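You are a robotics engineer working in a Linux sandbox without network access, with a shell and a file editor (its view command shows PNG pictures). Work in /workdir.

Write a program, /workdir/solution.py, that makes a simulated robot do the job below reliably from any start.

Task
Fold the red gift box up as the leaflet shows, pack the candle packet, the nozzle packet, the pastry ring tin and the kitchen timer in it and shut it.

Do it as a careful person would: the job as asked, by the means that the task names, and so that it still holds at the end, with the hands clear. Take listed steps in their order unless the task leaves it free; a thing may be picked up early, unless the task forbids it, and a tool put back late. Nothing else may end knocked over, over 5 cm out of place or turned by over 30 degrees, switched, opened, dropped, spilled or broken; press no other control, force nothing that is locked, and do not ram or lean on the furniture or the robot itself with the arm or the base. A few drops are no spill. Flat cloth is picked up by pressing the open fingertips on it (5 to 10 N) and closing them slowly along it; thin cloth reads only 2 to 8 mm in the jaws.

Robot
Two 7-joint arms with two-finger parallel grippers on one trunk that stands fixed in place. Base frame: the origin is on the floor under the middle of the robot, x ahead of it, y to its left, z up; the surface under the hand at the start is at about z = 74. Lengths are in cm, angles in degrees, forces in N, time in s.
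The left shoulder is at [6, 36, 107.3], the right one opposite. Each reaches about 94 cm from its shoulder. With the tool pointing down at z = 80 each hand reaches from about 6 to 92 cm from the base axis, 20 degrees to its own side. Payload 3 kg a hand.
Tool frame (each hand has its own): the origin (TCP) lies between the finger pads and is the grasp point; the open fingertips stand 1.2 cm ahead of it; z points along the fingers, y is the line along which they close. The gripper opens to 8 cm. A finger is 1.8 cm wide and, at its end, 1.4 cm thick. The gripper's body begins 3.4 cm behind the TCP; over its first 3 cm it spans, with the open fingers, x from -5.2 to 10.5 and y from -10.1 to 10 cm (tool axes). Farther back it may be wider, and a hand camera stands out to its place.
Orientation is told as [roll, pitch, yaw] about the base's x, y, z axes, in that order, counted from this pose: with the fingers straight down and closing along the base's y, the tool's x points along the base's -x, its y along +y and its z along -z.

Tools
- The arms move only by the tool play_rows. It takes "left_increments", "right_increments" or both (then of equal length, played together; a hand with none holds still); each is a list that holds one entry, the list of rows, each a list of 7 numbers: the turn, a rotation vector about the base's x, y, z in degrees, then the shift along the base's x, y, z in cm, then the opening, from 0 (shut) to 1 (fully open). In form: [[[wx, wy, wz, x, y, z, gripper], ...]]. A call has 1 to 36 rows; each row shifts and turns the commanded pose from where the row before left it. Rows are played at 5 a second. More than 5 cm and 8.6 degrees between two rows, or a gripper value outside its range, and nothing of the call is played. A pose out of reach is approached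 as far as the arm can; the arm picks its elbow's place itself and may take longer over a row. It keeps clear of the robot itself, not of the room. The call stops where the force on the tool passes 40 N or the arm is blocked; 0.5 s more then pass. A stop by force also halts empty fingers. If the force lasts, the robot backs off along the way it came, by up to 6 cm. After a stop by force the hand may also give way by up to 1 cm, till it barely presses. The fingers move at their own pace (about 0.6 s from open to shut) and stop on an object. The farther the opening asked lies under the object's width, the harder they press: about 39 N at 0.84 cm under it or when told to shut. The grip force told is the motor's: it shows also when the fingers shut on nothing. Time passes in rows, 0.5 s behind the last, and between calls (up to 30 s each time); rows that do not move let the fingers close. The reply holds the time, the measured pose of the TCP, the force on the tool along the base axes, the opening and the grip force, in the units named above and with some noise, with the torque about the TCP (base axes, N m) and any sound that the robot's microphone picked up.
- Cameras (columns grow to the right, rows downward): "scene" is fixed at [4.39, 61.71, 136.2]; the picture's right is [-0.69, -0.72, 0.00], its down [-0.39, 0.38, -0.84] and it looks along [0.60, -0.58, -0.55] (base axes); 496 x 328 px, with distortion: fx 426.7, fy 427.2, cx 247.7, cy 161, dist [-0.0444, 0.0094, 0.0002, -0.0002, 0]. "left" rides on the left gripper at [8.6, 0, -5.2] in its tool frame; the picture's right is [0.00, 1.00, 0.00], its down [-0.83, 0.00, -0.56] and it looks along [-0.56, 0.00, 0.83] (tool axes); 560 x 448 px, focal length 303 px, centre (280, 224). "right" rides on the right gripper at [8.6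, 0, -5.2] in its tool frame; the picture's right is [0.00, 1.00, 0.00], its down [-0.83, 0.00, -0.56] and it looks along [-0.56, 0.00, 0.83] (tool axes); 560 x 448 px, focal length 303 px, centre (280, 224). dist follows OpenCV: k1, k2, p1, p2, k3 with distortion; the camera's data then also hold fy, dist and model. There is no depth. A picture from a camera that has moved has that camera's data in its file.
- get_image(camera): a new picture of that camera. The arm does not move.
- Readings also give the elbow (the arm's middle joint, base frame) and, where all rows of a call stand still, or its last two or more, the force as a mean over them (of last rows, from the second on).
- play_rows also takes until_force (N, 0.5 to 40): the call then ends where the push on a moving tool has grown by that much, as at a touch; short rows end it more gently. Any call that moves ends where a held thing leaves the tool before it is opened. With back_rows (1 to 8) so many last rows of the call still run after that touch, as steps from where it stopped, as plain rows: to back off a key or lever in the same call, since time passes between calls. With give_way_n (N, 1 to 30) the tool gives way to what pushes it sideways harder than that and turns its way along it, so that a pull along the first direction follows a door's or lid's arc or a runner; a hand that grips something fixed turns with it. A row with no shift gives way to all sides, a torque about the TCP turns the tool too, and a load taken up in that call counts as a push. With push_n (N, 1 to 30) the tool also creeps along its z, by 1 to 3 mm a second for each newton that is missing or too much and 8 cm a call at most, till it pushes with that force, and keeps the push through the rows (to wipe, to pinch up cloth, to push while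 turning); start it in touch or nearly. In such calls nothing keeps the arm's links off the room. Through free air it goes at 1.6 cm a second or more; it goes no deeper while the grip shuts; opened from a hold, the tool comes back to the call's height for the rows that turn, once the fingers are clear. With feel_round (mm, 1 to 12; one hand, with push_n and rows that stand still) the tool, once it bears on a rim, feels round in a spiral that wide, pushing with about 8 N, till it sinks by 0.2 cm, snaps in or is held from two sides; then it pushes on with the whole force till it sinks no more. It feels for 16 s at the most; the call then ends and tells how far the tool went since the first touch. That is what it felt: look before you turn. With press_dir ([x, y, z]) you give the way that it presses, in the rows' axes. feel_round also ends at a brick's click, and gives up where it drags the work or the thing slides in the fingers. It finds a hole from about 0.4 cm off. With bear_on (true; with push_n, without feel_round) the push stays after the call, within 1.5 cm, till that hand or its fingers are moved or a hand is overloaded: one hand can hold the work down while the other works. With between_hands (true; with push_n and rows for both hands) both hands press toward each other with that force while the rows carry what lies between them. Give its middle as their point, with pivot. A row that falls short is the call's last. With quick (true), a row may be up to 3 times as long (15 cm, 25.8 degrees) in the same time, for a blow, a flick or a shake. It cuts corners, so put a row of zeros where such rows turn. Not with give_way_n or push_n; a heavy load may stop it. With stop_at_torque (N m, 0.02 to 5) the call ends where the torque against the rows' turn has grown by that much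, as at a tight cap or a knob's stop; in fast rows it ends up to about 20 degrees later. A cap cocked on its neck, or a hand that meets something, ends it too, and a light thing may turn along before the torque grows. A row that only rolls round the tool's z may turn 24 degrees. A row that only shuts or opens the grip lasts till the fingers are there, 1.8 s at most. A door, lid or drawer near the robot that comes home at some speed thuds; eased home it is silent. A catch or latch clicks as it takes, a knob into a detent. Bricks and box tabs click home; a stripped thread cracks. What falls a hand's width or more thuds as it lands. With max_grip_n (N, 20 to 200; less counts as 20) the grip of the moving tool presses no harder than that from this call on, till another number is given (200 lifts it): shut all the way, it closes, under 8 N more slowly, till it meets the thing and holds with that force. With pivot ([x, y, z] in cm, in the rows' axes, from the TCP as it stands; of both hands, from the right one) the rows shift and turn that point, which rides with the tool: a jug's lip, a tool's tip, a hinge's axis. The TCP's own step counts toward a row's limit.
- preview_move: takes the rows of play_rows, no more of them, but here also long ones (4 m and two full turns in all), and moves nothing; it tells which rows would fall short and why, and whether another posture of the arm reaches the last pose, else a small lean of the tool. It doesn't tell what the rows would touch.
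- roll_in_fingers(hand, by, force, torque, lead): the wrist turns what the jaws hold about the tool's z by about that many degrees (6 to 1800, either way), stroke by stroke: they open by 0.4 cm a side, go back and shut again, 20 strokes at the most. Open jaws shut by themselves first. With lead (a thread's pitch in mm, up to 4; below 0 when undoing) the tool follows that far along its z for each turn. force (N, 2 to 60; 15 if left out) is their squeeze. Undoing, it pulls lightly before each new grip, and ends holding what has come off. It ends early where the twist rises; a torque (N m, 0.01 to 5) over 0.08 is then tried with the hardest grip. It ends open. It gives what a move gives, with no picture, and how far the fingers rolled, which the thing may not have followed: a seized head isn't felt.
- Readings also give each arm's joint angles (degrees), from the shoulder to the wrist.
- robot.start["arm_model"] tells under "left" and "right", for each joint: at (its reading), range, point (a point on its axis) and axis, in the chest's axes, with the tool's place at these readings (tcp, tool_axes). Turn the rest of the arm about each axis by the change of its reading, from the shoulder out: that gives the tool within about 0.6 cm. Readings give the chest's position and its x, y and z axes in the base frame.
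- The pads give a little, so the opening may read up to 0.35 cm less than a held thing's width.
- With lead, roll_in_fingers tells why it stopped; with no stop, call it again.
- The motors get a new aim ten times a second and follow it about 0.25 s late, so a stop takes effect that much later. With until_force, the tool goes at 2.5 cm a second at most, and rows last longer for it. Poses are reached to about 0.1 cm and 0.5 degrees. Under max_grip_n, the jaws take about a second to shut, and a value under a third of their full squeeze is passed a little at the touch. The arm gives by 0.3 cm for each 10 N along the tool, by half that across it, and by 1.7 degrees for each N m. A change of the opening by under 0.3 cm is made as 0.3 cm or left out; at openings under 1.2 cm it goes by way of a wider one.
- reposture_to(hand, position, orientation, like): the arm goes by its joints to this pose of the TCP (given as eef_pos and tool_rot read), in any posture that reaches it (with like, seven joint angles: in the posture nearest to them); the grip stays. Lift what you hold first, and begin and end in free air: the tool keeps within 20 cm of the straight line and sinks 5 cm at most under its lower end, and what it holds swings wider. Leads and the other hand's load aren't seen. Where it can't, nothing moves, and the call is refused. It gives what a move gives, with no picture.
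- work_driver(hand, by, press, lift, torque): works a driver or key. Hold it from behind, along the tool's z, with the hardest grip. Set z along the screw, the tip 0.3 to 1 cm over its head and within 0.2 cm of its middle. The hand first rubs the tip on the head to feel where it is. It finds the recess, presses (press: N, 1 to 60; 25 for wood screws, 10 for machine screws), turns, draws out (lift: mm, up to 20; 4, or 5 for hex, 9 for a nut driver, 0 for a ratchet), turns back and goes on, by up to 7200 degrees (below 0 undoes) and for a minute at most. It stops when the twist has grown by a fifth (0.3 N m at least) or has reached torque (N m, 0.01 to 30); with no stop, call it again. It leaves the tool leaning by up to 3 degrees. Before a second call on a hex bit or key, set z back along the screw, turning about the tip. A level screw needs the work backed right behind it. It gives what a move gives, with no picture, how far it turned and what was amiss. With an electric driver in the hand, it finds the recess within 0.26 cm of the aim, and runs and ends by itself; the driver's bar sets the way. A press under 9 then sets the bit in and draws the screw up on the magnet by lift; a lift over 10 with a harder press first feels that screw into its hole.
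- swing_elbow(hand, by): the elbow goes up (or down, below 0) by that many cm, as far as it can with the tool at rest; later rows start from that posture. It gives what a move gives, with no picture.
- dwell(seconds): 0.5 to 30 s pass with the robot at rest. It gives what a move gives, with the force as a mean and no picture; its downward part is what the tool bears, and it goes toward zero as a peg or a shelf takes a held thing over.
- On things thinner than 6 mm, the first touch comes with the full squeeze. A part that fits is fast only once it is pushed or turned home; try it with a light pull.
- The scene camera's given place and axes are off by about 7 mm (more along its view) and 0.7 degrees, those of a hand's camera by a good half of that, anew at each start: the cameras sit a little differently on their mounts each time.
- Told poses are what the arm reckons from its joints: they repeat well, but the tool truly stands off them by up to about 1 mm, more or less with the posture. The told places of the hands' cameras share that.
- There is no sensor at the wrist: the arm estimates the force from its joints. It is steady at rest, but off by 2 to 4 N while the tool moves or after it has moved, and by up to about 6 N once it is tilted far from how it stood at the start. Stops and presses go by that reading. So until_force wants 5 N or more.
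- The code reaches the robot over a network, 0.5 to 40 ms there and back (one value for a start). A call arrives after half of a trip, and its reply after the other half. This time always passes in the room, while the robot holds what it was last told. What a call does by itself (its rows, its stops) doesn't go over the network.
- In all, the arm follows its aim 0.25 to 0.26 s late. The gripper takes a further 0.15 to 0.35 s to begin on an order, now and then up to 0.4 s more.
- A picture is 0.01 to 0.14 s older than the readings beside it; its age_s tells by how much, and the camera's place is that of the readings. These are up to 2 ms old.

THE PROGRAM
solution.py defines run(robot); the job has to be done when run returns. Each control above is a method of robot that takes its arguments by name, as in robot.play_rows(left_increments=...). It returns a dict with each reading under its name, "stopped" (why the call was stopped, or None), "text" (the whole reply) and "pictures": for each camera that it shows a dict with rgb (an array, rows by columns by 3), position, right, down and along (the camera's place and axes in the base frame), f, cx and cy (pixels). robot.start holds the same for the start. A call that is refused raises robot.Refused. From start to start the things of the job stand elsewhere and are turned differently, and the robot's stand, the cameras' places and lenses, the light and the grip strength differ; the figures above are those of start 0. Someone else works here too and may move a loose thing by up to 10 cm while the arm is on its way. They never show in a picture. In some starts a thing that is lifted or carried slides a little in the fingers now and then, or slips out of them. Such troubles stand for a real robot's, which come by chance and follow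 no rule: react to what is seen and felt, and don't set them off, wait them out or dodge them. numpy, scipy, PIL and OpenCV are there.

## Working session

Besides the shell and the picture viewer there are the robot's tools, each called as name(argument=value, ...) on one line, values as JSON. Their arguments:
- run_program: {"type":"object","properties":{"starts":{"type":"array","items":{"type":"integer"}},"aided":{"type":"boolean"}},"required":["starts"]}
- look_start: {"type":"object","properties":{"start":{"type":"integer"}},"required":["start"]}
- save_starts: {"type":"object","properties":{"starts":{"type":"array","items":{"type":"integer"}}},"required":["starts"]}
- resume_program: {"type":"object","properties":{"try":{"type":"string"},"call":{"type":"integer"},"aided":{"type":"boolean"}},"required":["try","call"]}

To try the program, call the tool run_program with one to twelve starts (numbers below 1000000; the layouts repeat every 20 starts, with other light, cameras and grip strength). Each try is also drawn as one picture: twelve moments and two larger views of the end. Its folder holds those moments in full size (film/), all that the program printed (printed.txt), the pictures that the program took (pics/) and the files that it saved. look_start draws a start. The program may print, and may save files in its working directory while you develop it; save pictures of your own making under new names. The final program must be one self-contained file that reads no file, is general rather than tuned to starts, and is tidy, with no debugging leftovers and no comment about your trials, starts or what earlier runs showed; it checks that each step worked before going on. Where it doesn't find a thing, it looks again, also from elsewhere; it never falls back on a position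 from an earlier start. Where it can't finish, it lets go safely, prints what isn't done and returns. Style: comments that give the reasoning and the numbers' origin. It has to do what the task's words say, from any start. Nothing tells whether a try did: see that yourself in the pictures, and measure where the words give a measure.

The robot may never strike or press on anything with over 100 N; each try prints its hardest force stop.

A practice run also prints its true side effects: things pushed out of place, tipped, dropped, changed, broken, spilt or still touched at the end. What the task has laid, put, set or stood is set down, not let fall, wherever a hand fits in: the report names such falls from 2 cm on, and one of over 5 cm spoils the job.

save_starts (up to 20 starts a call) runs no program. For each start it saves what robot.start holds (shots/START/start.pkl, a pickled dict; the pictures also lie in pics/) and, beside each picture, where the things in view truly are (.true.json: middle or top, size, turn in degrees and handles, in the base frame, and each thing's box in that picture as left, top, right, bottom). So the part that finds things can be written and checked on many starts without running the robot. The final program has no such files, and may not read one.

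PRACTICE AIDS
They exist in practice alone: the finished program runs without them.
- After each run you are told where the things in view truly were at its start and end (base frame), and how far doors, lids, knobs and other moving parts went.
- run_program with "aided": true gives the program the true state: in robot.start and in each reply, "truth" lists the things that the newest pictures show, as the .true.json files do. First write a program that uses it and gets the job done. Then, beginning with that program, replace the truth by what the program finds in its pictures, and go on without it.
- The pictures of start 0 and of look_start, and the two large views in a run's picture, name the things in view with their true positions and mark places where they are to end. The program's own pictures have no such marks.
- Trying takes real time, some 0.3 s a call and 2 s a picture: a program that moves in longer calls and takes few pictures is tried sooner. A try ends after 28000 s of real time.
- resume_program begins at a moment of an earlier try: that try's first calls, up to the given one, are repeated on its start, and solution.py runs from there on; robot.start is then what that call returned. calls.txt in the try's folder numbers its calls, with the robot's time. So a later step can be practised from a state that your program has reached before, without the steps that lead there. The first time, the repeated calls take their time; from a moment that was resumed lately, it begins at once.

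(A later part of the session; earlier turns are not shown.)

```bash
cd /workdir && cat src/a_head.py src/b_box.py src/c_arm.py
```

```text
"""Fold the red gift box as its leaflet shows, pack the four goods and shut it.

Lengths are in cm, angles in degrees, forces in N.  Most motions are written in the box's own
frame: the origin is on the table under the middle of the base panel, v points to the front
wall, u runs across the box and z is up.  The lid lies toward -v.
"""
from collections import namedtuple
from contextlib import suppress
from itertools import product

import cv2
import numpy as np
from scipy.ndimage import binary_opening, distance_transform_edt, gaussian_filter1d, map_coordinates
from scipy.optimize import least_squares
from scipy.spatial.transform import Rotation

TABLE = 74.0                                # height of the table top, from the task
HANDS = ('left', 'right')
OTHER = {'left': 'right', 'right': 'left'}
SIGN = {'left': 1, 'right': -1}             # the side of the box (in v) that a hand works from
U, V, UP = np.eye(3)
DOWN = np.diag([-1.0, 1.0, -1.0])           # the tool's axes at roll = pitch = yaw = 0


class Trouble(Exception):
    """A step cannot be finished."""


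def vec(*values):
    return np.array(values, float)


def unit(v):
    return v / np.linalg.norm(v)


def cos(degrees):
    return np.cos(np.radians(degrees))


def sin(degrees):
    return np.sin(np.radians(degrees))


def turn(axis, degrees):
    """Rotation matrix about a unit axis."""
    return cv2.Rodrigues(np.radians(degrees) * np.asarray(axis, float))[0]


def heading(v):
    return np.degrees(np.arctan2(v[1], v[0]))


def wrap(degrees, period=360):
    return (degrees + period / 2) % period - period / 2


# ---------------------------------------------------------------------------------------------
# The box: rigid card panels on hinges.  Sizes were measured on pictures of the flat blank.
# ---------------------------------------------------------------------------------------------
CARD = 0.3                                  # thickness; hinges lie in the middle of the card
SIDE_U, WALL_V, WALL = 7.65, 8.15, 4.92     # hinges of the sides and walls; their height
EAR_V = 7.82                                # hinges of the ears
TOP_V, INNER_V, FRONT_END = 13.07, 13.74, 18.4
LID, WING_U, WING, FLAP = 15.28, 7.18, 4.05, 3.84
LID_V = -WALL_V - WALL
FLAP_V = LID_V - LID
DOUBLE_V = 7.81                             # middle of the finished double front wall


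def _panels():
    """name -> (parent, point on the hinge, direction away from it, outline), all as they lie flat."""
    def both(half):
        return half + [(-u, v) for u, v in reversed(half)]

    panels = {
        'base': (None, None, None, both([(SIDE_U, -WALL_V), (SIDE_U, WALL_V)])),
        'front': ('base', WALL_V * V, V, both([(7.73, WALL_V), (7.73, TOP_V)])),
        'top': ('front', TOP_V * V, V, both([(7.33, TOP_V), (7.33, INNER_V)])),
        'inner': ('top', INNER_V * V, V, both([(7.33, INNER_V), (7.0, FRONT_END), (5.9, FRONT_END),
                                               (5.7, 18.69), (2.76, 18.69), (2.56, FRONT_END)])),
        'back': ('base', -WALL_V * V, -V, both([(SIDE_U, -WALL_V), (SIDE_U, LID_V)])),
        'lid': ('back', LID_V * V, -V, both([(WING_U, LID_V), (WING_U, FLAP_V)])),
        'flap': ('lid', FLAP_V * V, -V, both([(6.65, FLAP_V), (5.5, FLAP_V - FLAP)]))}
    for name, s in (('near', -1), ('far', 1)):
        def mirrored(points):
            return [(s * u, v) for u, v in points]

        edge, wing = SIDE_U + WALL, WING_U + WING
        panels[name + ' side'] = ('base', s * SIDE_U * U, s * U, mirrored(
            [(SIDE_U, -EAR_V), (edge, -EAR_V), (edge, EAR_V), (SIDE_U, EAR_V)]))
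        for end, f, reach in (('front', 1, 13.78), ('back', -1, 13.44)):
            panels[f'{name} {end} ear'] = (name + ' side', f * EAR_V * V, f * V, mirrored(
                [(7.95, f * EAR_V), (12.32, f * EAR_V), (12.32, f * (reach - 1.95)),
                 (11.3, f * reach), (7.95, f * reach)]))
        panels[name + ' wing'] = ('lid', s * WING_U * U, s * U, mirrored(
            [(WING_U, -13.6), (8.2, -13.9), (9.2, -14.8), (10.2, -16.15), (wing, -18.1),
             (wing, -26.05), (WING_U, -27.58)]))
    outlines = {name: np.array([(u, v, 0.0) for u, v in p[3]]) for name, p in panels.items()}
    # A folded crease is red out to its corner, so both panels reach a little over their hinge.
    for name, (parent, hinge, out, _) in list(panels.items())[1:]:
        for outline, way in ((outlines[parent], out), (outlines[name], -out)):
            outline[np.abs((outline - hinge) @ out) < 0.01] += 0.4 * CARD * way
    return {name: (*p[:3], outlines[name]) for name, p in panels.items()}


PANELS = _panels()
POSE = ('x', 'y', 'yaw')


def flat_box(x, y, yaw):
    """A box is a dict of its place on the table and the angle of each crease."""
    return dict({name: 0.0 for name in PANELS if name != 'base'}, x=x, y=y, yaw=yaw)


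def box_frame(box):
    return turn(UP, box['yaw']), vec(box['x'], box['y'], TABLE)


def panel_frames(box):
    """name -> (rotation, shift) that takes a panel from its flat outline to the robot's base frame."""
    R, t = box_frame(box)
    frames = {'base': (R, t + UP * CARD / 2)}
    for name, (parent, hinge, out, _) in PANELS.items():
        if parent:
            R, t = frames[parent]
            fold = turn((out[1], -out[0], 0), box[name])
            frames[name] = (R @ fold, t + R @ (hinge - fold @ hinge))
    return frames


# ---------------------------------------------------------------------------------------------
# Poses of the tool, and a model of the arms to check a motion on before it is played
# ---------------------------------------------------------------------------------------------
Pose = namedtuple('Pose', 'p R opening')    # the TCP, the tool's axes as columns, the jaws in cm
TIP = 1.2                                   # the fingertips' end stands this far ahead of the TCP
CAMERA = vec(8.6, 0, -5.2)                  # the hand camera's place, in the tool's frame
FINGER = 1.4                                # thickness of a finger at its end


def axes(z, camera):
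    """Tool axes with the fingers along z and the camera (the tool's x) toward a side."""
    x = unit(camera - (camera @ z) * z)
    return np.c_[x, np.cross(z, x), z]


def leaning(toward, degrees, camera):
    """Fingers down, with the hand's body leaning toward a side."""
    return axes(-UP * cos(degrees) - toward * sin(degrees), camera)


def tool(point, R, opening, aside=0 * U):
    """The pose that puts the fingers' end on a point: its middle, or `aside` along the jaws."""
    offset = np.sign(aside @ R[:, 1]) * np.linalg.norm(aside)
    return Pose(np.asarray(point, float) - R @ (0, offset, TIP), R, opening)


def shifted(pose, by):
    return pose._replace(p=pose.p + by)


def at_height(pose, z):
    return pose._replace(p=vec(*pose.p[:2], z))


def moved(pose, R, t):
    return Pose(R @ pose.p + t, R @ pose.R, pose.opening)


# Denavit-Hartenberg rows (a, d, alpha) with the distances between the axes in
# robot.start['arm_model']; the angle of a row is SENSE * reading + ZERO.
LINKS = ((0, 0, 0), (0, 0, -90), (0, 31.6, 90), (8.25, 0, 90), (-8.25, 38.4, -90), (0, 0, 90), (8.8, 0, 90))
SENSE, ZERO = vec(1, 1, 1, -1, 1, -1, 1), vec(0, 0, 0, 0, 0, 180, 45)
# Balls (x, y, z, radius) that cover each link and the gripper, sized from pictures of the robot.
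LINK_BALLS = (
    ((0, 0, 0, 6), (0, -7, 0, 6), (0, 0, -12, 6), (0, 0, -18, 6)),
    ((0, 0, 7, 6), (0, -6, 0, 6), (0, -12, 0, 6), (0, -17, 0, 6)),
    ((0, 0, -12, 6), (0, 0, -6, 6), (8.25, 0, 0, 5.7), (8.25, 5.5, 0, 5.7), (4, 3, -2, 5.7)),
    ((0, 0, 0, 5.7), (0, 0, 5.5, 5.7), (-8.25, 6, 0, 5.7), (-8.25, 10, 0, 5.7), (-4, 3, 3, 5.7)),
    ((0, 0, -22, 5.7), (0, 3, -19, 5.3), (0, 6, -15, 4.3), (0, 8, -10, 3.8), (0, 8.5, -5, 4.2),
     (0, 8, 0, 5.2), (0, 5, 0, 5.2)),
    ((0, 0, 0, 5), (0, 0, 2, 5), (8.8, 0, 0, 4.7), (8.8, 4, 0, 4.6), (8.8, -3, 0, 4.6), (4.4, 1.5, 0, 5)),
    ((0, 0, 7.5, 4.6), (4.3, 4.3, 8, 3.2)))
GRIPPER_BALLS = ([(0, y, z, 2.5) for y in np.linspace(-7.6, 7.6, 6) for z in (-5.8, -8.5)]
                 + [(9, 0, -6.5, 2.0), (5, 0, -8, 2), (-3.8, 0, -5.4, 2), (-3.8, 0, -7.3, 2), (0, 0, 0, 1.4)])
ARM_BALLS = sum(map(len, LINK_BALLS[:6]))   # the balls after these are fixed to the tool


class Arm:
    """Kinematics for many postures at once; `q` holds a row of seven readings for each."""

    def __init__(self, hand, start):
        self.low, self.high = np.array(start['arm_model'][hand]['range'], float).T
        # The arm is stretched out at an elbow reading of 27; the wrist's axes line up at 0.
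        self.usable = np.maximum(self.low, (-180, -180, -180, 33, -180, 0, -360))
        self.shoulder = vec(6, 36 * SIGN[hand], 107.3)
        self.root = np.diag(vec(1, -SIGN[hand], 1, 1))      # the left arm mirrors the right one
        self.root[:3, 3] = self.shoulder
        self.fixed = [np.block([[turn(U, alpha), vec(a, -d * sin(alpha), d * cos(alpha))[:, None]],
                                [vec(0, 0, 0, 1)]]) for a, d, alpha in LINKS]
        self.to_tool = np.eye(4)
        p, R, _ = measured(start, hand)
        flange = self.frames(np.array([start[hand + '_joint angles']]))[0, 6]
        self.to_tool = np.linalg.inv(flange) @ np.block([[R, p[:, None]], [vec(0, 0, 0, 1)]])

    def frames(self, q):
        """The frames of the seven links and of the tool."""
        angles = SENSE * q + ZERO
        c, s = cos(angles)[..., None], sin(angles)[..., None]
        frames, T = np.empty((len(q), 8, 4, 4)), np.tile(self.root, (len(q), 1, 1))
        for i, fixed in enumerate(self.fixed):
            T = (T.reshape(-1, 4) @ fixed).reshape(-1, 4, 4)
            x, y = T[..., 0].copy(), T[..., 1].copy()
            T[..., 0], T[..., 1] = c[:, i] * x + s[:, i] * y, c[:, i] * y - s[:, i] * x
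            frames[:, i] = T
        frames[:, 7] = T @ self.to_tool
        return frames

    def solve(self, q, p, R, rounds):
        """Least joint motion toward the poses, as the robot's own; returns q and the miss in cm."""
        for _ in range(rounds):
            frames = self.frames(q)[:, :, :3]
            spin = frames[:, :7, :, 2] * (SENSE * self.root[1, 1])[:, None]
            tcp, now = frames[:, 7, :, 3], frames[:, 7, :, :3]
            J = np.concatenate([np.cross(spin, tcp[:, None] - frames[:, :7, :, 3]) / 30, spin], 2)
            error = np.c_[(p - tcp) / 30, np.cross(now, R, axis=1).sum(2) / 2]
            error *= np.minimum(1, 0.4 / (np.linalg.norm(error, axis=1, keepdims=True) + 1e-9))
            step = J @ np.linalg.solve(J.transpose(0, 2, 1) @ J + 1e-3 * np.eye(6), error[..., None])
            q = np.clip(q + np.degrees(step[..., 0]), self.low, self.high)
        reached = self.frames(q)[:, 7, :3]
        return q, (np.linalg.norm(reached[..., 3] - p, axis=1)
                   + 15 * np.linalg.norm(reached[..., :3] - R, axis=(1, 2)))

    def margin(self, q):
        return np.minimum(q - self.usable, self.high - q).min(-1)

    def balls(self, q):
        frames = self.frames(q)[:, :, :3]
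        groups = [np.array(group, float) for group in (*LINK_BALLS, GRIPPER_BALLS)]
        centres = [np.c_[g[:, :3], np.ones(len(g))] @ frames[:, i].transpose(0, 2, 1) for i, g in enumerate(groups)]
        radii = np.vstack(groups)[:, 3:]
        return np.concatenate([np.concatenate(centres, 1), np.tile(radii, (len(q), 1, 1))], 2)


def measured(reply, hand):
    R = Rotation.from_euler('xyz', reply[hand + '_tool_rot'], degrees=True).as_matrix() @ DOWN
    return Pose(vec(*reply[hand + '_eef_pos']), R, reply[hand + '_grip_width'])


def arm_gap(left, right, grippers=False):
    """Least gap between two arms' balls over a motion; that of the grippers counts only if asked for."""
    a, b = left[..., :3], right[..., :3]
    squares = (a ** 2).sum(-1)[..., None] + (b ** 2).sum(-1)[:, None] - 2 * a @ b.transpose(0, 2, 1)
    gaps = np.sqrt(np.maximum(squares, 0)).min(0) - left[0, :, 3:] - right[0, :, 3]
    if not grippers:
        gaps[ARM_BALLS:, ARM_BALLS:] = np.inf
    return gaps.min()
```

```bash
cd /workdir && cat src/e_vision.py src/e_world.py
```

```text
# ---------------------------------------------------------------------------------------------
# Vision
# ---------------------------------------------------------------------------------------------
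class View:
    """A picture with its camera.  `mount` corrects the camera's told place (cm) and axes (degrees)."""

    def __init__(self, picture, mount, robot_balls=()):
        self.rgb = cv2.GaussianBlur(picture['rgb'].astype(np.float32), (0, 0), 0.7)
        self.told = np.array([picture[k] for k in ('right', 'down', 'along')], float).T
        self.told_place = np.array(picture['position'], float)
        self.focus, self.centre = picture['f'], vec(picture['cx'], picture['cy'])
        self.correct(mount)
        red, green, blue = self.rgb.transpose(2, 0, 1)
        # The card's red is over twice its green and blue; the pink packet, the floor and the
        # table stay well under 1.8 times.
        self.red = red > 1.8 * np.maximum(green, blue) + 4
        self.redness = red - green
        hidden = np.zeros(self.red.shape, np.uint8)
        for ball in robot_balls:
            depth = (ball[:3] - self.place) @ self.axes[:, 2]
            if depth > ball[3] + 1:
                at = self.project(ball[:3])
                size = self.focus * ball[3] * np.linalg.norm(ball[:3] - self.place) / depth ** 2
                if np.abs(at).max() < 2000:
                    cv2.circle(hidden, (int(at[0]), int(at[1])), int(size), 1, -1)
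        self.hidden = hidden.astype(bool) & ~self.red
        self.evidence = np.where(self.red, 1.0, np.where(self.hidden, 0.0, -1.0)).astype(np.float32)

    def correct(self, mount):
        self.place = self.told_place + self.told @ mount[:3]
        self.axes = self.told @ cv2.Rodrigues(np.radians(mount[3:]))[0]

    def project(self, points):
        d = (points - self.place) @ self.axes
        return self.centre + self.focus * d[..., :2] / np.maximum(d[..., 2:], 0.5)

    def on_plane(self, pixels, z):
        """Where the rays through the pixels meet a level plane."""
        xy = (np.asarray(pixels, float) - self.centre) / self.focus
        rays = xy @ self.axes[:, :2].T + self.axes[:, 2]
        return self.place + rays * (z - self.place[2]) / np.minimum(rays[..., 2:], -0.05)

    def sample(self, image, pixels):
        """Interpolated values at an (n, m, 2) array of pixels; NaN outside the picture."""
        x, y = pixels.astype(np.float32).transpose(2, 0, 1)
        return cv2.remap(image, x, y, cv2.INTER_LINEAR, borderValue=(np.nan,) * 3)

    def face(self, frame, points):
        """Points of a panel, on the face that is turned to the camera."""
        R, t = frame
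        return (points + UP * np.sign((self.place - t) @ R[:, 2]) * CARD / 2) @ R.T + t

    def silhouette(self, frames):
        mask = np.zeros(self.red.shape, np.uint8)
        for name, panel in PANELS.items():
            corners = self.project(self.face(frames[name], panel[3]))
            cv2.fillPoly(mask, [np.round(corners * 8).astype(np.int32)], 1, shift=3)
        return mask


def _rim(outline, step=0.5):
    """Points along a panel's outline, clear of its corners, and their tangents."""
    points, tangents = [], []
    for a, b in zip(outline, np.roll(outline, -1, 0)):
        n = int(np.linalg.norm(b - a) / step) - 1
        points += [a + (b - a) * (k + 1) / (n + 1) for k in range(n)]
        tangents += [unit(b - a)] * max(n, 0)
    return np.reshape(points, (-1, 3)), np.reshape(tangents, (-1, 3))


RIMS = {name: _rim(panel[3]) for name, panel in PANELS.items()}


def overlap(views, box):
    """Red pixels that the box would cover, less the other pixels that it would cover."""
    frames = panel_frames(box)
    return sum(float(view.evidence[view.silhouette(frames) > 0].sum()) for view in views)


def rough_fit(views, start, free):
    """Climb to the best overlap, in steps that halve from 4 cm, 12 degrees of yaw, 24 of a crease."""
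    def merit(box):
        # A crease has to earn its move, so that one that is out of sight stays put.
        moves = [abs(box[key] - start[key]) if -15 < box[key] < 135 else np.inf for key in free if key not in POSE]
        return overlap(views, box) - 8 * sum(moves)

    box, best = start, merit(start)
    for scale in (1, 0.5, 0.25, 0.12):
        improved = True
        while improved:
            improved = False
            for key, way in product(free, (1, -1)):
                trial = {**box, key: box[key] + way * scale * {'x': 4, 'y': 4, 'yaw': 12}.get(key, 24)}
                score = merit(trial)
                if score > best + 1:
                    box, best, improved = trial, score, True
    return box


def rim_pixels(view, frames, along=0.0):
    return view.project(np.vstack([view.face(frames[name], points + along * tangents)
                                   for name, (points, tangents) in RIMS.items()]))


def match_edges(view, box, reach):
    """For the rim points on the box's silhouette: the nearby edge of the red area in the picture.

    Returns their indices, their outward normals, the edges' pixels, and how many were in sight.
    """
    frames = panel_frames(box)
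    at = rim_pixels(view, frames)
    normal = (rim_pixels(view, frames, 0.1) - at)[:, ::-1] * (1, -1)
    normal /= np.linalg.norm(normal, axis=1, keepdims=True) + 1e-9
    mask = view.silhouette(frames).astype(np.float32)

    def across(image, offsets):
        return view.sample(image, at[:, None] + normal[:, None] * np.asarray(offsets, float)[:, None])

    sides = across(mask, (-2.5, 2.5))
    normal *= np.where(sides[:, :1] < sides[:, 1:], -1, 1)
    on_rim = (across(mask, (-5, -2.5)).min(1) > 0.9) & (across(mask, (2.5, 5, 8)).max(1) < 0.1)
    on_rim &= across(view.hidden.astype(np.float32), (0, 3)).max(1) < 0.1
    offsets = np.arange(-reach, reach + 0.1, 0.5)
    fall = np.nan_to_num(across(view.redness, offsets - 1) - across(view.redness, offsets + 1))
    is_edge = (across(view.evidence, offsets - 2.5) > 0) & (across(view.evidence, offsets + 2.5) < 0)
    peak = np.where(is_edge, fall, 0).argmax(1)
    near_peak = np.clip(fall, 0, None) ** 2 * (np.abs(offsets - offsets[peak, None]) <= 1.5)
    shift = near_peak @ offsets / (near_peak.sum(1) + 1e-9)
    found = np.flatnonzero(on_rim & is_edge.any(1) & (fall[np.arange(len(at)), peak] > 8))
    return found, normal[found], (at + normal * shift[:, None])[found], int(on_rim.sum())


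def fine_fit(views, start, spread, build):
    """Least squares on the silhouette's edges.

    `build` turns the unknowns into a box, `spread` says how far each may be from `start`.
    Returns the unknowns and the share of the rim in sight that lies within 2 pixels of an edge.
    """
    x = np.array(start, float)
    for reach in (9, 7, 5, 4, 3, 3):
        box = build(x)
        matches = [match_edges(view, box, reach) for view in views]

        def misses(unknowns):
            frames = panel_frames(build(unknowns))
            return np.concatenate([((rim_pixels(view, frames)[i] - edge) * normal).sum(1)
                                   for view, (i, normal, edge, _) in zip(views, matches)])

        miss = misses(x)
        J = np.array([(misses(x + 0.02 * e) - miss) / 0.02 for e in np.eye(len(x))]).T
        # Neighbouring points err together, so each counts as if it were 3 pixels uncertain.
        weight = 1 / (1 + (miss / (0.3 * reach)) ** 2) / 9
        prior = 1 / np.square(spread)
        x -= np.linalg.solve(J.T * weight @ J + np.diag(prior), J.T * weight @ miss + prior * (x - start))
    return x, np.sum(np.abs(misses(x)) < 2) / max(60, sum(m[3] for m in matches))


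def fit_box(views, box, expected):
    """The box as the views show it, and the fit's quality.

    `expected` names the creases that have been worked on, with the angles that they should have.
    The fit sets out from there, from the old angles and from half-way between, for a failed fold.
    """
    # The other creases may have crept by a degree or two.
    spread = [{'x': 3, 'y': 3, 'yaw': 8}.get(key, 10 if key in expected else 1.5) for key in box]
    fits = []
    for done in (1, 0, 0.5) if any(abs(box[key] - expected[key]) > 15 for key in expected) else (1,):
        start = {key: old + done * (expected.get(key, old) - old) for key, old in box.items()}
        start = rough_fit(views, start, POSE + tuple(expected))
        x, quality = fine_fit(views, list(start.values()), spread, lambda x: dict(zip(box, x)))
        fit = dict(zip(box, x))
        fits.append((overlap(views, fit) + 150 * (done == 1), fit, quality))
    return max(fits, key=lambda fit: fit[0])[1:]


def ear_angle(views, box, name):
    """A folded ear lies within the box's outline, but its brown top edge shows against the red."""
    _, hinge, out, outline = PANELS[name]
    top = hinge + np.linspace(1, 3.6, 12)[:, None] * out + outline[2, 0] * U
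    below = top - np.sign(outline[2, 0]) * 0.7 * U

    def contrast(angle):
        frame = panel_frames({**box, name: angle})[name]
        lines = [top @ frame[0].T + frame[1]]
        samples = [view.sample(view.evidence, view.project(np.array(lines + [view.face(frame, below)])))
                   for view in views]
        return sum(np.nansum(face - edge) for edge, face in samples)

    angles = np.arange(-15.0, 125)
    return angles[gaussian_filter1d([contrast(angle) for angle in angles], 2.5).argmax()]


def find_blank(views):
    """The flat blank, from the largest red patch on the table; None if there is none."""
    patches = []
    for view in views:
        count, labels, stats, _ = cv2.connectedComponentsWithStats(view.red.astype(np.uint8))
        if count > 1:
            pixels = np.argwhere(labels == 1 + stats[1:, cv2.CC_STAT_AREA].argmax())[:, ::-1]
            patches.append(view.on_plane(pixels[::7], TABLE + CARD)[:, :2])
    points = max(patches, key=len, default=())
    if len(points) < 500:
        return None
    long_way = np.linalg.eigh(np.cov(points.T))[1][:, 1]
    # The middle of the blank's area lies 6.5 cm from the base's middle, toward the lid.
    guesses = [flat_box(*(points.mean(0) + 6.5 * d), wrap(heading(d) - 90)) for d in (long_way, -long_way)]
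    return max((rough_fit(views, guess, POSE) for guess in guesses), key=lambda box: overlap(views, box))


def calibrate(views, box):
    """Fit the blank and both cameras' mounts together; `views` maps a hand to its views.

    The blank is flat, of known shape and seen with the wrists turned differently, which fixes all
    six errors of a mount.  The task puts them near 0.4 cm and 0.4 degrees.
    """
    def build(x):
        for hand, mount in zip(HANDS, (x[3:9], x[9:])):
            for view in views[hand]:
                view.correct(mount)
        return flat_box(*x[:3])

    x, quality = fine_fit(views['left'] + views['right'], [box[key] for key in POSE] + [0] * 12,
                          [3, 3, 8] + [0.4] * 12, build)
    return build(x), {'left': x[3:9], 'right': x[9:]}, quality


Good = namedtuple('Good', 'hue length width coloured')
# Hue in degrees, size in cm, and the heights between which the colour shows: the tin's body is grey.
GOODS = {'kitchen timer': Good(46, 5.5, 5.5, (0, 2.1)), 'nozzle packet': Good(337, 6.2, 4.4, (0, 2.1)),
         'candle packet': Good(218, 6.6, 4.2, (0, 2.0)), 'pastry ring tin': Good(130, 5.3, 5.3, (1.4, 2.1))}
Sighting = namedtuple('Sighting', 'p R miss')       # middle of the underside, axes, the fit's miss in cm
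FLOOR = 0.35                                # the tray's floor and the box's lie this high
COMPASS = np.c_[cos(np.arange(0, 360, 15)), sin(np.arange(0, 360, 15))]


def footprint(name, p, R, z=0.0):
    """A good's outline at a height above its underside."""
    good = GOODS[name]
    corners = np.array([(1, 1), (-1, 1), (-1, -1), (1, -1)])
    outline = (COMPASS if good.length == good.width else corners) * (good.length / 2, good.width / 2)
    return np.c_[outline, np.full(len(outline), z)] @ R.T + p


def outline_misses(view, extent, name, p, R):
    """By how many cm a good would reach past its patch in the picture, in each direction."""
    corners = np.vstack([footprint(name, p, R, z) for z in GOODS[name].coloured])
    return ((view.project(corners) @ COMPASS.T).max(0) - extent) * ((p - view.place) @ view.axes[:, 2]) / view.focus


def patches(view, name):
    """For each patch of the good's colour and about its size: its place and its extent in pixels."""
    hue, saturation, value = cv2.cvtColor(view.rgb, cv2.COLOR_RGB2HSV).transpose(2, 0, 1)
    mask = ((np.abs(wrap(hue - GOODS[name].hue)) < 13) & (saturation > 0.3) & (value > 30)).astype(np.uint8)
    mask = cv2.morphologyEx(cv2.medianBlur(mask, 3), cv2.MORPH_CLOSE, np.ones((5, 5), np.uint8))
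    for contour in cv2.findContours(mask, cv2.RETR_EXTERNAL, cv2.CHAIN_APPROX_NONE)[0]:
        pixels = contour[:, 0].astype(float)
        middle = view.on_plane(pixels.mean(0), TABLE + 1.4)
        if 2.5 < np.ptp(pixels, axis=0).max() * ((middle - view.place) @ view.axes[:, 2]) / view.focus < 12:
            yield middle, (pixels @ COMPASS.T).max(0) + 0.5


def fit_good(name, outlines, middle, flat):
    """The pose that fits the good to its extent in each view: lying flat, or raised and tilted."""
    def pose(x):
        x = np.r_[x, 0, 0, 0]
        return vec(x[0], x[1], TABLE + FLOOR + x[3]), turn(U, x[4]) @ turn(V, x[5]) @ turn(UP, x[2])

    def misses(x):
        return np.concatenate([outline_misses(view, extent, name, *pose(x)) for view, extent in outlines]
                              + [x[3:] * (0.1, 0.01, 0.01)[:len(x) - 3]])

    yaws = (0, 45, 90, 135) if GOODS[name].length > GOODS[name].width else (0,)
    fits = [least_squares(misses, (*middle[:2], yaw, *(() if flat else (1, 0, 0))), x_scale='jac') for yaw in yaws]
    best = min(fits, key=lambda fit: fit.cost)
    return Sighting(*pose(best.x), np.sqrt(np.mean(best.fun ** 2)))


def find_good(views, name):
    """The good, as the patches of its colour that are most like it show it; None if there are none."""
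    found = []
    for choice in product(*(patches(view, name) for view in views)):
        if np.ptp([middle for middle, _ in choice], axis=0).max() < 5:
            outlines = [(view, extent) for view, (_, extent) in zip(views, choice)]
            found.append(fit_good(name, outlines, choice[0][0], flat=True))
            # Two views from different places show whether it lies on top of something.
            if len(views) > 1:
                raised = fit_good(name, outlines, choice[0][0], flat=False)
                if raised.p[2] > TABLE + FLOOR + 0.6 and raised.miss < 0.7 * found[-1].miss:
                    found[-1] = raised
    return min((seen for seen in found if seen.miss < 0.9), key=lambda seen: seen.miss, default=None)


class Room:
    """The table's front edge, and a map in 1 cm cells of the things that stand on the table."""
    X, Y = np.arange(15.0, 110), np.arange(-80.0, 60)

    def __init__(self, views, box, goods):
        cells = np.dstack([*np.meshgrid(self.X, self.Y, indexing='ij'), np.full((self.X.size, self.Y.size), TABLE)])
        changes, seen, bare = [], [], []
        for view in views:
            pixels = view.project(cells)
            off_blank = distance_transform_edt(view.silhouette(panel_frames(box)) == 0)
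            # Bare table is the smooth area round the blank.  The faintest outline of a thing, the
            # leaflet's, changes the brightness by 6 % a pixel, the grain by under 1 %.
            colour = np.log(cv2.GaussianBlur(view.rgb, (0, 0), 1.3) + 1)
            smooth = np.hypot(*np.gradient(colour, axis=(0, 1))).max(2) < 0.025
            areas = cv2.connectedComponents((smooth & ~view.hidden).astype(np.uint8), connectivity=4)[1]
            around = np.bincount(areas[(off_blank > 4) & (off_blank < 9)], minlength=areas.max() + 1)
            table = (around > 0.1 * around.sum())[areas] & (areas > 0) | (off_blank < 5)
            bare.append(view.sample(table.astype(np.float32), pixels) > 0.5)
            seen.append(view.sample(view.hidden.astype(np.float32), pixels) == 0)
            colour = view.sample(np.where((off_blank < 5)[..., None], np.nan, colour), pixels)
            changes.append(np.abs(colour[2:] - colour[:-2]).sum(2))
        # The robot stands square to the table: the edge is the last row, short of the blank's middle,
        # along three quarters of which the colour changes by more than the table's own mottling.
        rows = [(x, np.percentile(row[row > 0], 25)) for x, row in zip(self.X[1:], np.hstack(changes))
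                if x < box['x'] - 8 and np.sum(row > 0) > 40]
        self.edge = max((x for x, change in rows if change > 0.1), default=box['x'] - 10)
        # A cell is taken where no camera sees bare table; an unseen cell is like the nearest seen one.
        bare = np.any(bare, 0) | (cells[..., 0] < self.edge + 2)
        taken = binary_opening(np.any(seen, 0) & ~bare, np.ones((3, 3)))
        taken = distance_transform_edt(~taken) < distance_transform_edt(~bare)
        # The tray reaches 16 cm from the goods' middle and stands 2.5 cm high with them.  All else is
        # taken to rise like the leaflet, which leans back by 33 degrees and is 27 cm high.
        on_tray = np.linalg.norm(cells - np.mean(goods, 0), axis=2) < 18
        self.heights = taken * np.where(on_tray, 2.5, np.minimum(1 + 1.6 * distance_transform_edt(taken), 27))
        self.mind(0)

    def mind(self, height):
        """Keep clear of the things that are higher than this."""
        heights = np.where(self.heights > height, self.heights, 0)
        self.distances = distance_transform_edt(np.arange(45) >= heights[..., None])

    def distance(self, points):
        """From the nearest thing; the map errs by about 1 cm on the safe side."""
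        cells = np.moveaxis(points - (self.X[0], self.Y[0], TABLE), -1, 0)
        return map_coordinates(self.distances, cells, order=1, mode='nearest')

    def clearance(self, balls):
        """Of an arm's balls from the things, and from the unknown room beyond 90 cm to either side."""
        return (np.minimum(self.distance(balls[..., :3]), 90 - np.abs(balls[..., 1])) - balls[..., 3]).min()

    def leeway(self, box):
        """Least distance of the box, with its lid laid flat, from the things on the table."""
        frames = panel_frames(dict(box, back=0, lid=0))
        return self.distance(np.vstack([RIMS[name][0][::3] @ R.T + t for name, (R, t) in frames.items()])).min()

    def bears(self, box):
        """Whether the box stands on the table as far as the root of its lid, where hands press."""
        R, t = box_frame(box)
        return min((R @ (u, v, 0) + t)[0] for u in (-SIDE_U, SIDE_U) for v in (WALL_V, -19)) > self.edge
```

```bash
cd /workdir && cat src/f_robot.py src/g_plan.py
```

```text
# ---------------------------------------------------------------------------------------------
# Moving the hands: for real, and in rehearsal
# ---------------------------------------------------------------------------------------------
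# A hand that has no part in a motion waits out to its side, over a foot above the table.
PARKED = {'left': Pose(vec(38, 44, 108), DOWN, 8), 'right': Pose(vec(28, -60, 108), DOWN, 8)}


class Hands:
    """Motions are written against this class, with all poses in the box's frame."""
    box = None

    def in_room(self, pose):
        return moved(pose, *box_frame(self.box))

    def in_box(self, pose):
        R, t = box_frame(self.box)
        return moved(pose, R.T, -R.T @ t)

    def aim(self, hand):
        return self.in_box(self.aims[hand])

    def rows(self, hand, poses, step):
        """Straight lines through the poses, in rows of at most `step` cm and 2.7 degrees per cm."""
        rows, a = [], self.aims[hand]
        for b in map(self.in_room, poses):
            swing = Rotation.from_matrix(b.R @ a.R.T).as_rotvec()
            angle = np.degrees(np.linalg.norm(swing)) / np.clip(2.7 * step, 4, 8)
            count = int(np.ceil(max(1, np.linalg.norm(b.p - a.p) / step, angle)))
            rows += [Pose(a.p + k * (b.p - a.p), cv2.Rodrigues(k * swing)[0] @ a.R,
                          a.opening + k * (b.opening - a.opening)) for k in np.arange(1, count + 1) / count]
            a = b
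        return rows

    def go(self, hand, *poses, step=3, **options):
        return self.play({hand: self.rows(hand, poses, step)}, **options)

    def together(self, step=3, **poses):
        self.play({hand: self.rows(hand, way, step) for hand, way in poses.items()})

    def approach(self, hand, *poses, step=3):
        """Go through free air, then take out what the arm has missed its aim by."""
        self.go(hand, *poses, step=step)
        self.sync(hand)

    def grip(self, hand, opening, **options):
        self.go(hand, *[self.aim(hand)._replace(opening=opening)] * 4, **options)

    def rise(self, hand, z):
        self.go(hand, at_height(self.aim(hand), z))


class Rehearsal(Hands):
    """Stands in for the robot and only notes where the hands would go."""

    def __init__(self, box):
        self.box, self.aims, self.path = dict(box), {}, []

    def enter(self, **poses):
        self.aims = {hand: self.in_room(pose) for hand, pose in poses.items()}
        self.path, self.busy = [poses], list(poses)

    def play(self, rows, **options):
        for k in range(max(map(len, rows.values()))):
            self.aims.update({hand: way[k] for hand, way in rows.items() if k < len(way)})
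            self.path.append({hand: self.aim(hand) for hand in self.aims})

    def touch(self, hand, pose, force):
        self.go(hand, pose)
        return 0.0

    def width(self, hand):
        return 0.0

    def sync(self, *args, **options):
        pass

    wait = confirm = confirm_good = bear_on = pinch = expect = sync


class Job(Hands):
    """The real robot, and all that is known of the box and the room."""

    def __init__(self, robot):
        self.robot, self.reply = robot, robot.start
        self.arms = {hand: Arm(hand, robot.start) for hand in HANDS}
        self.aims = {hand: measured(robot.start, hand) for hand in HANDS}
        self.mounts = {hand: np.zeros(6) for hand in HANDS}
        self.box = flat_box(0, 0, 0)
        self.room = self.postures = None
        self.busy, self.goods = [], {}
        self.clicks = 0
        self.keep = KEEP
        self.random = np.random.default_rng(0)

    def joints(self, hand):
        return np.array([self.reply[hand + '_joint angles']], float)

    def width(self, hand):
        return self.reply[hand + '_grip_width']

    def sync(self, hand):
        self.aims[hand] = measured(self.reply, hand)._replace(opening=self.aims[hand].opening)

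    def play(self, rows, **options):
        """Play rows of poses; returns whether a touch that was asked for ended them."""
        count = max(map(len, rows.values()))
        rows = {hand: way + way[-1:] * (count - len(way)) for hand, way in rows.items()}
        for first in range(0, count, 36):
            increments = {}
            for hand, way in rows.items():
                way = [self.aims[hand]] + way[first:first + 36]
                increments[hand + '_increments'] = [[
                    [*Rotation.from_matrix(b.R @ a.R.T).as_rotvec(degrees=True).tolist(), *(b.p - a.p).tolist(),
                     float(np.clip(b.opening / 8, 0, 1))] for a, b in zip(way, way[1:])]]
                self.aims[hand] = way[-1]
            self.reply = self.robot.play_rows(**increments, **options)
            self.clicks += sum(line.count('click') for line in self.reply['text'].splitlines()
                               if line.startswith('heard'))
            stopped = self.reply['stopped']
            # The arm gives by 1.2 cm under the 40 N that stop a call; more means that it fell short.
            short = any(np.linalg.norm(measured(self.reply, hand).p - self.aims[hand].p) > 1.8 for hand in rows)
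            if stopped or short or 'push_n' in options:
                for hand in rows:
                    self.sync(hand)
            if stopped and 'until_force' in options:
                return True
            if stopped or (short and 'push_n' not in options):
                raise Trouble(stopped or 'a hand fell short of its pose')
        return False

    def touch(self, hand, pose, force):
        """Creep toward the pose till the push has grown by `force`; returns how far short that was."""
        self.go(hand, pose, step=0.25, until_force=force)
        self.sync(hand)
        return np.linalg.norm(self.aim(hand).p - pose.p)

    def expect(self, condition, complaint):
        if not condition:
            raise Trouble(complaint)

    def bear_on(self, hand, pose, force):
        """Press straight down at about this pose, and keep pressing while the other hand works."""
        self.sync(hand)
        self.play({hand: [self.aims[hand]] * 6}, push_n=force, bear_on=True, press_dir=[0, 0, -1])
        self.expect(np.linalg.norm(self.aim(hand).p - pose.p) < 0.8, f'the {hand} hand has not come to rest on the card')

    def pinch(self, hand, widths, force):
        """Shut the jaws, and make sure that they hold something as thick as expected."""
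        self.grip(hand, 0, max_grip_n=force)
        self.wait(0.5)
        self.expect(widths[0] < self.width(hand) < widths[1], f'the {hand} jaws read {self.width(hand)} cm')

    def wait(self, seconds):
        self.reply = self.robot.dwell(seconds=seconds)

    def enter(self, **poses):
        """Bring both arms, high over the table, into the postures that the plan has chosen."""
        self.busy = list(poses)
        now = {hand: self.joints(hand)[0] for hand in HANDS}
        choices = [[(first, self.route(first, now[OTHER[first]])),
                    (OTHER[first], self.route(OTHER[first], self.postures[first]))] for first in HANDS]
        for hand, (gap, corners) in max(choices, key=lambda moves: min(route[0] for _, route in moves)):
            self.expect(gap > 0, f'there is no free way for the {hand} arm')
            # In legs of 50 degrees at most, the robot keeps to the way that was checked.
            for a, b in zip(corners, corners[1:]):
                for posture in np.linspace(a, b, 1 + int(np.ceil((np.abs(b - a).max() - 3) / 50)))[1:]:
                    self.reposture(hand, posture)
        self.together(**{hand: [poses.get(hand, self.in_box(PARKED[hand]))] for hand in HANDS})

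    def route(self, hand, other_posture):
        """A way by the joints to the planned posture: straight if that is free, else round a corner.

        Returns its least gap (to things, the other arm, the trunk, the box below) and its corners.
        """
        arm, start, goal = self.arms[hand], self.joints(hand)[0], self.postures[hand]
        other = self.arms[OTHER[hand]].balls(other_posture[None])
        best = (-np.inf, None)
        for spread in np.linspace(0, 50, 150):
            corner = np.clip((start + goal) / 2 + spread * self.random.normal(size=7), arm.low + 8, arm.high - 8)
            balls = arm.balls(np.vstack([np.linspace(start, corner, 8), np.linspace(corner, goal, 8)]))
            hand_balls = balls[:, ARM_BALLS:]
            lowest = (hand_balls[..., 2] - hand_balls[..., 3]).min(1)
            gap = min(self.room.clearance(balls), arm_gap(balls, other, grippers=True) - 1,
                      hand_balls[..., 0].min() - 15, lowest.min() - lowest[[0, -1]].min() + 6)
            if gap > best[0]:
                best = (gap, [start, corner, goal] if spread else [start, goal])
            if best[0] > 3 - spread / 25:
                break
        return best

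    def reposture(self, hand, posture):
        frame = self.arms[hand].frames(posture[None])[0, 7, :3]
        angles = Rotation.from_matrix(frame[:, :3] @ DOWN).as_euler('xyz', degrees=True)
        try:
            self.reply = self.robot.reposture_to(hand=hand, position=frame[:, 3].tolist(),
                                                 orientation=angles.tolist(), like=posture.tolist())
        except self.robot.Refused as refusal:
            raise Trouble(f'the {hand} arm cannot change its posture: {refusal}')
        self.sync(hand)

    def view(self, hand):
        picture = self.robot.get_image(camera=hand)['pictures'][hand]
        p, R, opening = measured(self.reply, hand)
        # Balls along each finger, and over the other arm, mask what the robot itself hides.
        balls = [(*(p + R @ (0, side * (opening / 2 + y), z)), radius)
                 for side in (1, -1) for y, z, radius in ((0.6, 0.4, 1.4), (0.9, -1, 1.6), (1.3, -2.4, 1.9))]
        other = self.arms[OTHER[hand]].balls(self.joints(OTHER[hand]))[0] + (0, 0, 0, 0.7)
        return View(picture, self.mounts[hand], np.vstack([balls, other]))

    def look(self, expected):
        """Measure the box's place and the creases that are expected to have changed."""
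        views = [self.view(hand) for hand in HANDS]
        box, quality = fit_box(views, self.box, expected)
        self.expect(quality > 0.7, 'the box does not look as expected')
        if box['front'] < 45:
            box.update({name: ear_angle(views, box, name) for name in expected
                        if name.endswith(' ear') and box[name] > 45})
        self.box = box

    def confirm(self, *hands):
        """A last look before a contact, since someone may have moved the box meanwhile."""
        box, quality = fit_box([self.view(hand) for hand in hands], self.box, {})
        off = np.hypot(box['x'] - self.box['x'], box['y'] - self.box['y']) + abs(box['yaw'] - self.box['yaw']) / 6
        # Views from so near and askew show too little of the box to fit as well as the others.
        self.expect(off < 1.2 and quality > 0.2, 'the box has been moved')

    def confirm_good(self, name):
        seen, before = find_good([self.view('left')], name), self.goods[name]
        if before.p[2] == TABLE + FLOOR:
            self.expect(seen and np.linalg.norm(seen.p - before.p) < 0.9, f'the {name} has been moved')


# ---------------------------------------------------------------------------------------------
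# Planning: where the box has to lie for a motion, and in which postures the arms begin it
# ---------------------------------------------------------------------------------------------
# A plan's score is the least of: the gap between the arms in cm, the gap to the things on the
# table plus 2.5 cm, and a third of the joints' margin in degrees.  The robot itself refuses rows
# where the modelled gap between the arms comes to about 1 cm.
AMPLE, LEAST = 4.0, 1.5
Plan = namedtuple('Plan', 'score place variant postures')


def rehearse(box, motion, variant):
    """The hands' poses along a motion, about 3 cm or 12 degrees apart."""
    rehearsal = Rehearsal(box)
    motion(rehearsal, **variant)
    path = rehearsal.path[:1]
    for poses in rehearsal.path:
        if any(np.linalg.norm(p.p - path[-1][hand].p) + 10 * np.linalg.norm(p.R - path[-1][hand].R) > 2.9
               for hand, p in poses.items()):
            path.append(poses)
    return path


def ways(job, hand, path, places):
    """For each place, an arm's best ways along the path, as (score, cost, first posture, balls)."""
    arm, now = job.arms[hand], job.joints(hand)
    goals = [[moved(poses[hand], *box_frame(place)) if hand in poses else PARKED[hand] for place in places]
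             for poses in path]
    p, R = (np.array([[pose[k] for pose in row] for row in goals]) for k in (0, 1))
    seeds = np.vstack([now, job.random.uniform(arm.low + 20, arm.high - 20, (89, 7))])
    which = np.repeat(np.arange(len(places)), len(seeds))
    q, miss = arm.solve(np.tile(seeds, (len(places), 1)), p[0, which], R[0, which], 25)
    useful = np.flatnonzero((miss < 0.2) & (arm.margin(q) > 3 * LEAST))
    useful = useful[np.unique(np.c_[which, np.round(q / 25)][useful], axis=0, return_index=True)[1]]
    q, which = q[useful], which[useful]
    track, score = [], np.full(len(q), AMPLE)
    for t in range(len(path)):
        if t == 0 or not np.array_equal(p[t, 0], p[t - 1, 0]) or not np.array_equal(R[t, 0], R[t - 1, 0]):
            q, miss = arm.solve(q, p[t, which], R[t, which], 2)
            elbow = arm.frames(q)[:, 3, :3, 3]          # to stay high, off the trunk and not far behind it
            score = np.min([score, np.where(miss < 0.3, arm.margin(q) / 3, -miss), elbow[:, 2] - TABLE - 20,
                            np.hypot(*elbow[:, :2].T) - 22, elbow[:, 0] + 14], 0)
        track.append(q)
    track = np.stack(track, 1)
    cost = np.abs(track[:, 0] - now).sum(1) / 800      # of equals, the nearest posture wins
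    elbows = arm.frames(track[:, 0])[:, 3, :3, 3]
    chosen = [[] for _ in places]
    for i in np.argsort(cost - score):
        others = chosen[which[i]]
        if score[i] > LEAST and len(others) < 6 and all(np.linalg.norm(elbows[i] - elbows[j]) > 5 for j in others):
            others.append(i)
    return [[(min(score[i], job.room.clearance(balls) + 2.5), cost[i], track[i, 0], balls)
             for i in indices for balls in [arm.balls(track[i])]] for indices in chosen]


def best_plan(job, motion, variants, places):
    """Earlier variants and nearer places are preferred.  The score is 0 if nothing can be done."""
    best, merit = Plan(0, None, None, None), 0
    for rank, variant in enumerate(variants):
        if merit > AMPLE - 0.5:
            break
        path = rehearse(job.box, motion, variant)
        for place, lefts, rights in zip(places, *(ways(job, hand, path, places) for hand in HANDS)):
            effort = (rank / 10 + np.hypot(place['x'] - job.box['x'], place['y'] - job.box['y']) / 60
                      + abs(place['yaw'] - job.box['yaw']) / 200)
            for left, right in product(lefts, rights):
                score, cost = min(left[0], right[0]), left[1] + right[1] + effort
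                if score > LEAST and score - cost > merit:
                    score = min(score, arm_gap(left[3], right[3]))
                    if score > LEAST and score - cost > merit:
                        best, merit = Plan(score, place, variant, dict(left=left[2], right=right[2])), score - cost
    return best


def free_places(job):
    """Places to which the box can be slid without meeting a thing or leaving the table."""
    places = [dict(job.box, x=job.room.edge + x, y=y, yaw=yaw)
              for x in range(9, 28, 3) for y in range(-38, -7, 4) for yaw in range(-45, 76, 15)]
    tightest = min(job.room.leeway(job.box), 1.5) - 0.5

    def reachable(place):
        return all(job.room.leeway({key: old + k * (place[key] - old) for key, old in job.box.items()}) >= tightest
                   for k in (0.2, 0.4, 0.6, 0.8))

    return [place for place in places if job.room.bears(place) and job.room.leeway(place) > 2 and reachable(place)]


def perform(job, motion, variants=({},)):
    """Play a motion where the box lies."""
    plan = best_plan(job, motion, variants, [job.box])
    if plan.score < LEAST:
        raise Trouble(f'the arms cannot reach for {motion.__name__}')
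    job.postures = plan.postures
    motion(job, **plan.variant)


def make_room(job, motion, variants=({},)):
    """Slide the box to a better place for a motion, unless it lies well enough."""
    here = best_plan(job, motion, variants, [job.box]).score if job.room.bears(job.box) else 0
    if here < AMPLE - 1:
        plan = best_plan(job, motion, variants, free_places(job))
        if plan.score > here + 0.5:
            perform(job, slide_box, options(place=[plan.place], lean=(0, 20), camera=(1, -1), hand=HANDS[::-1]))
            inspect(job)


def options(**choices):
    """Every combination of the choices, as variants for a motion."""
    return [dict(zip(choices, values)) for values in product(*choices.values())]
```

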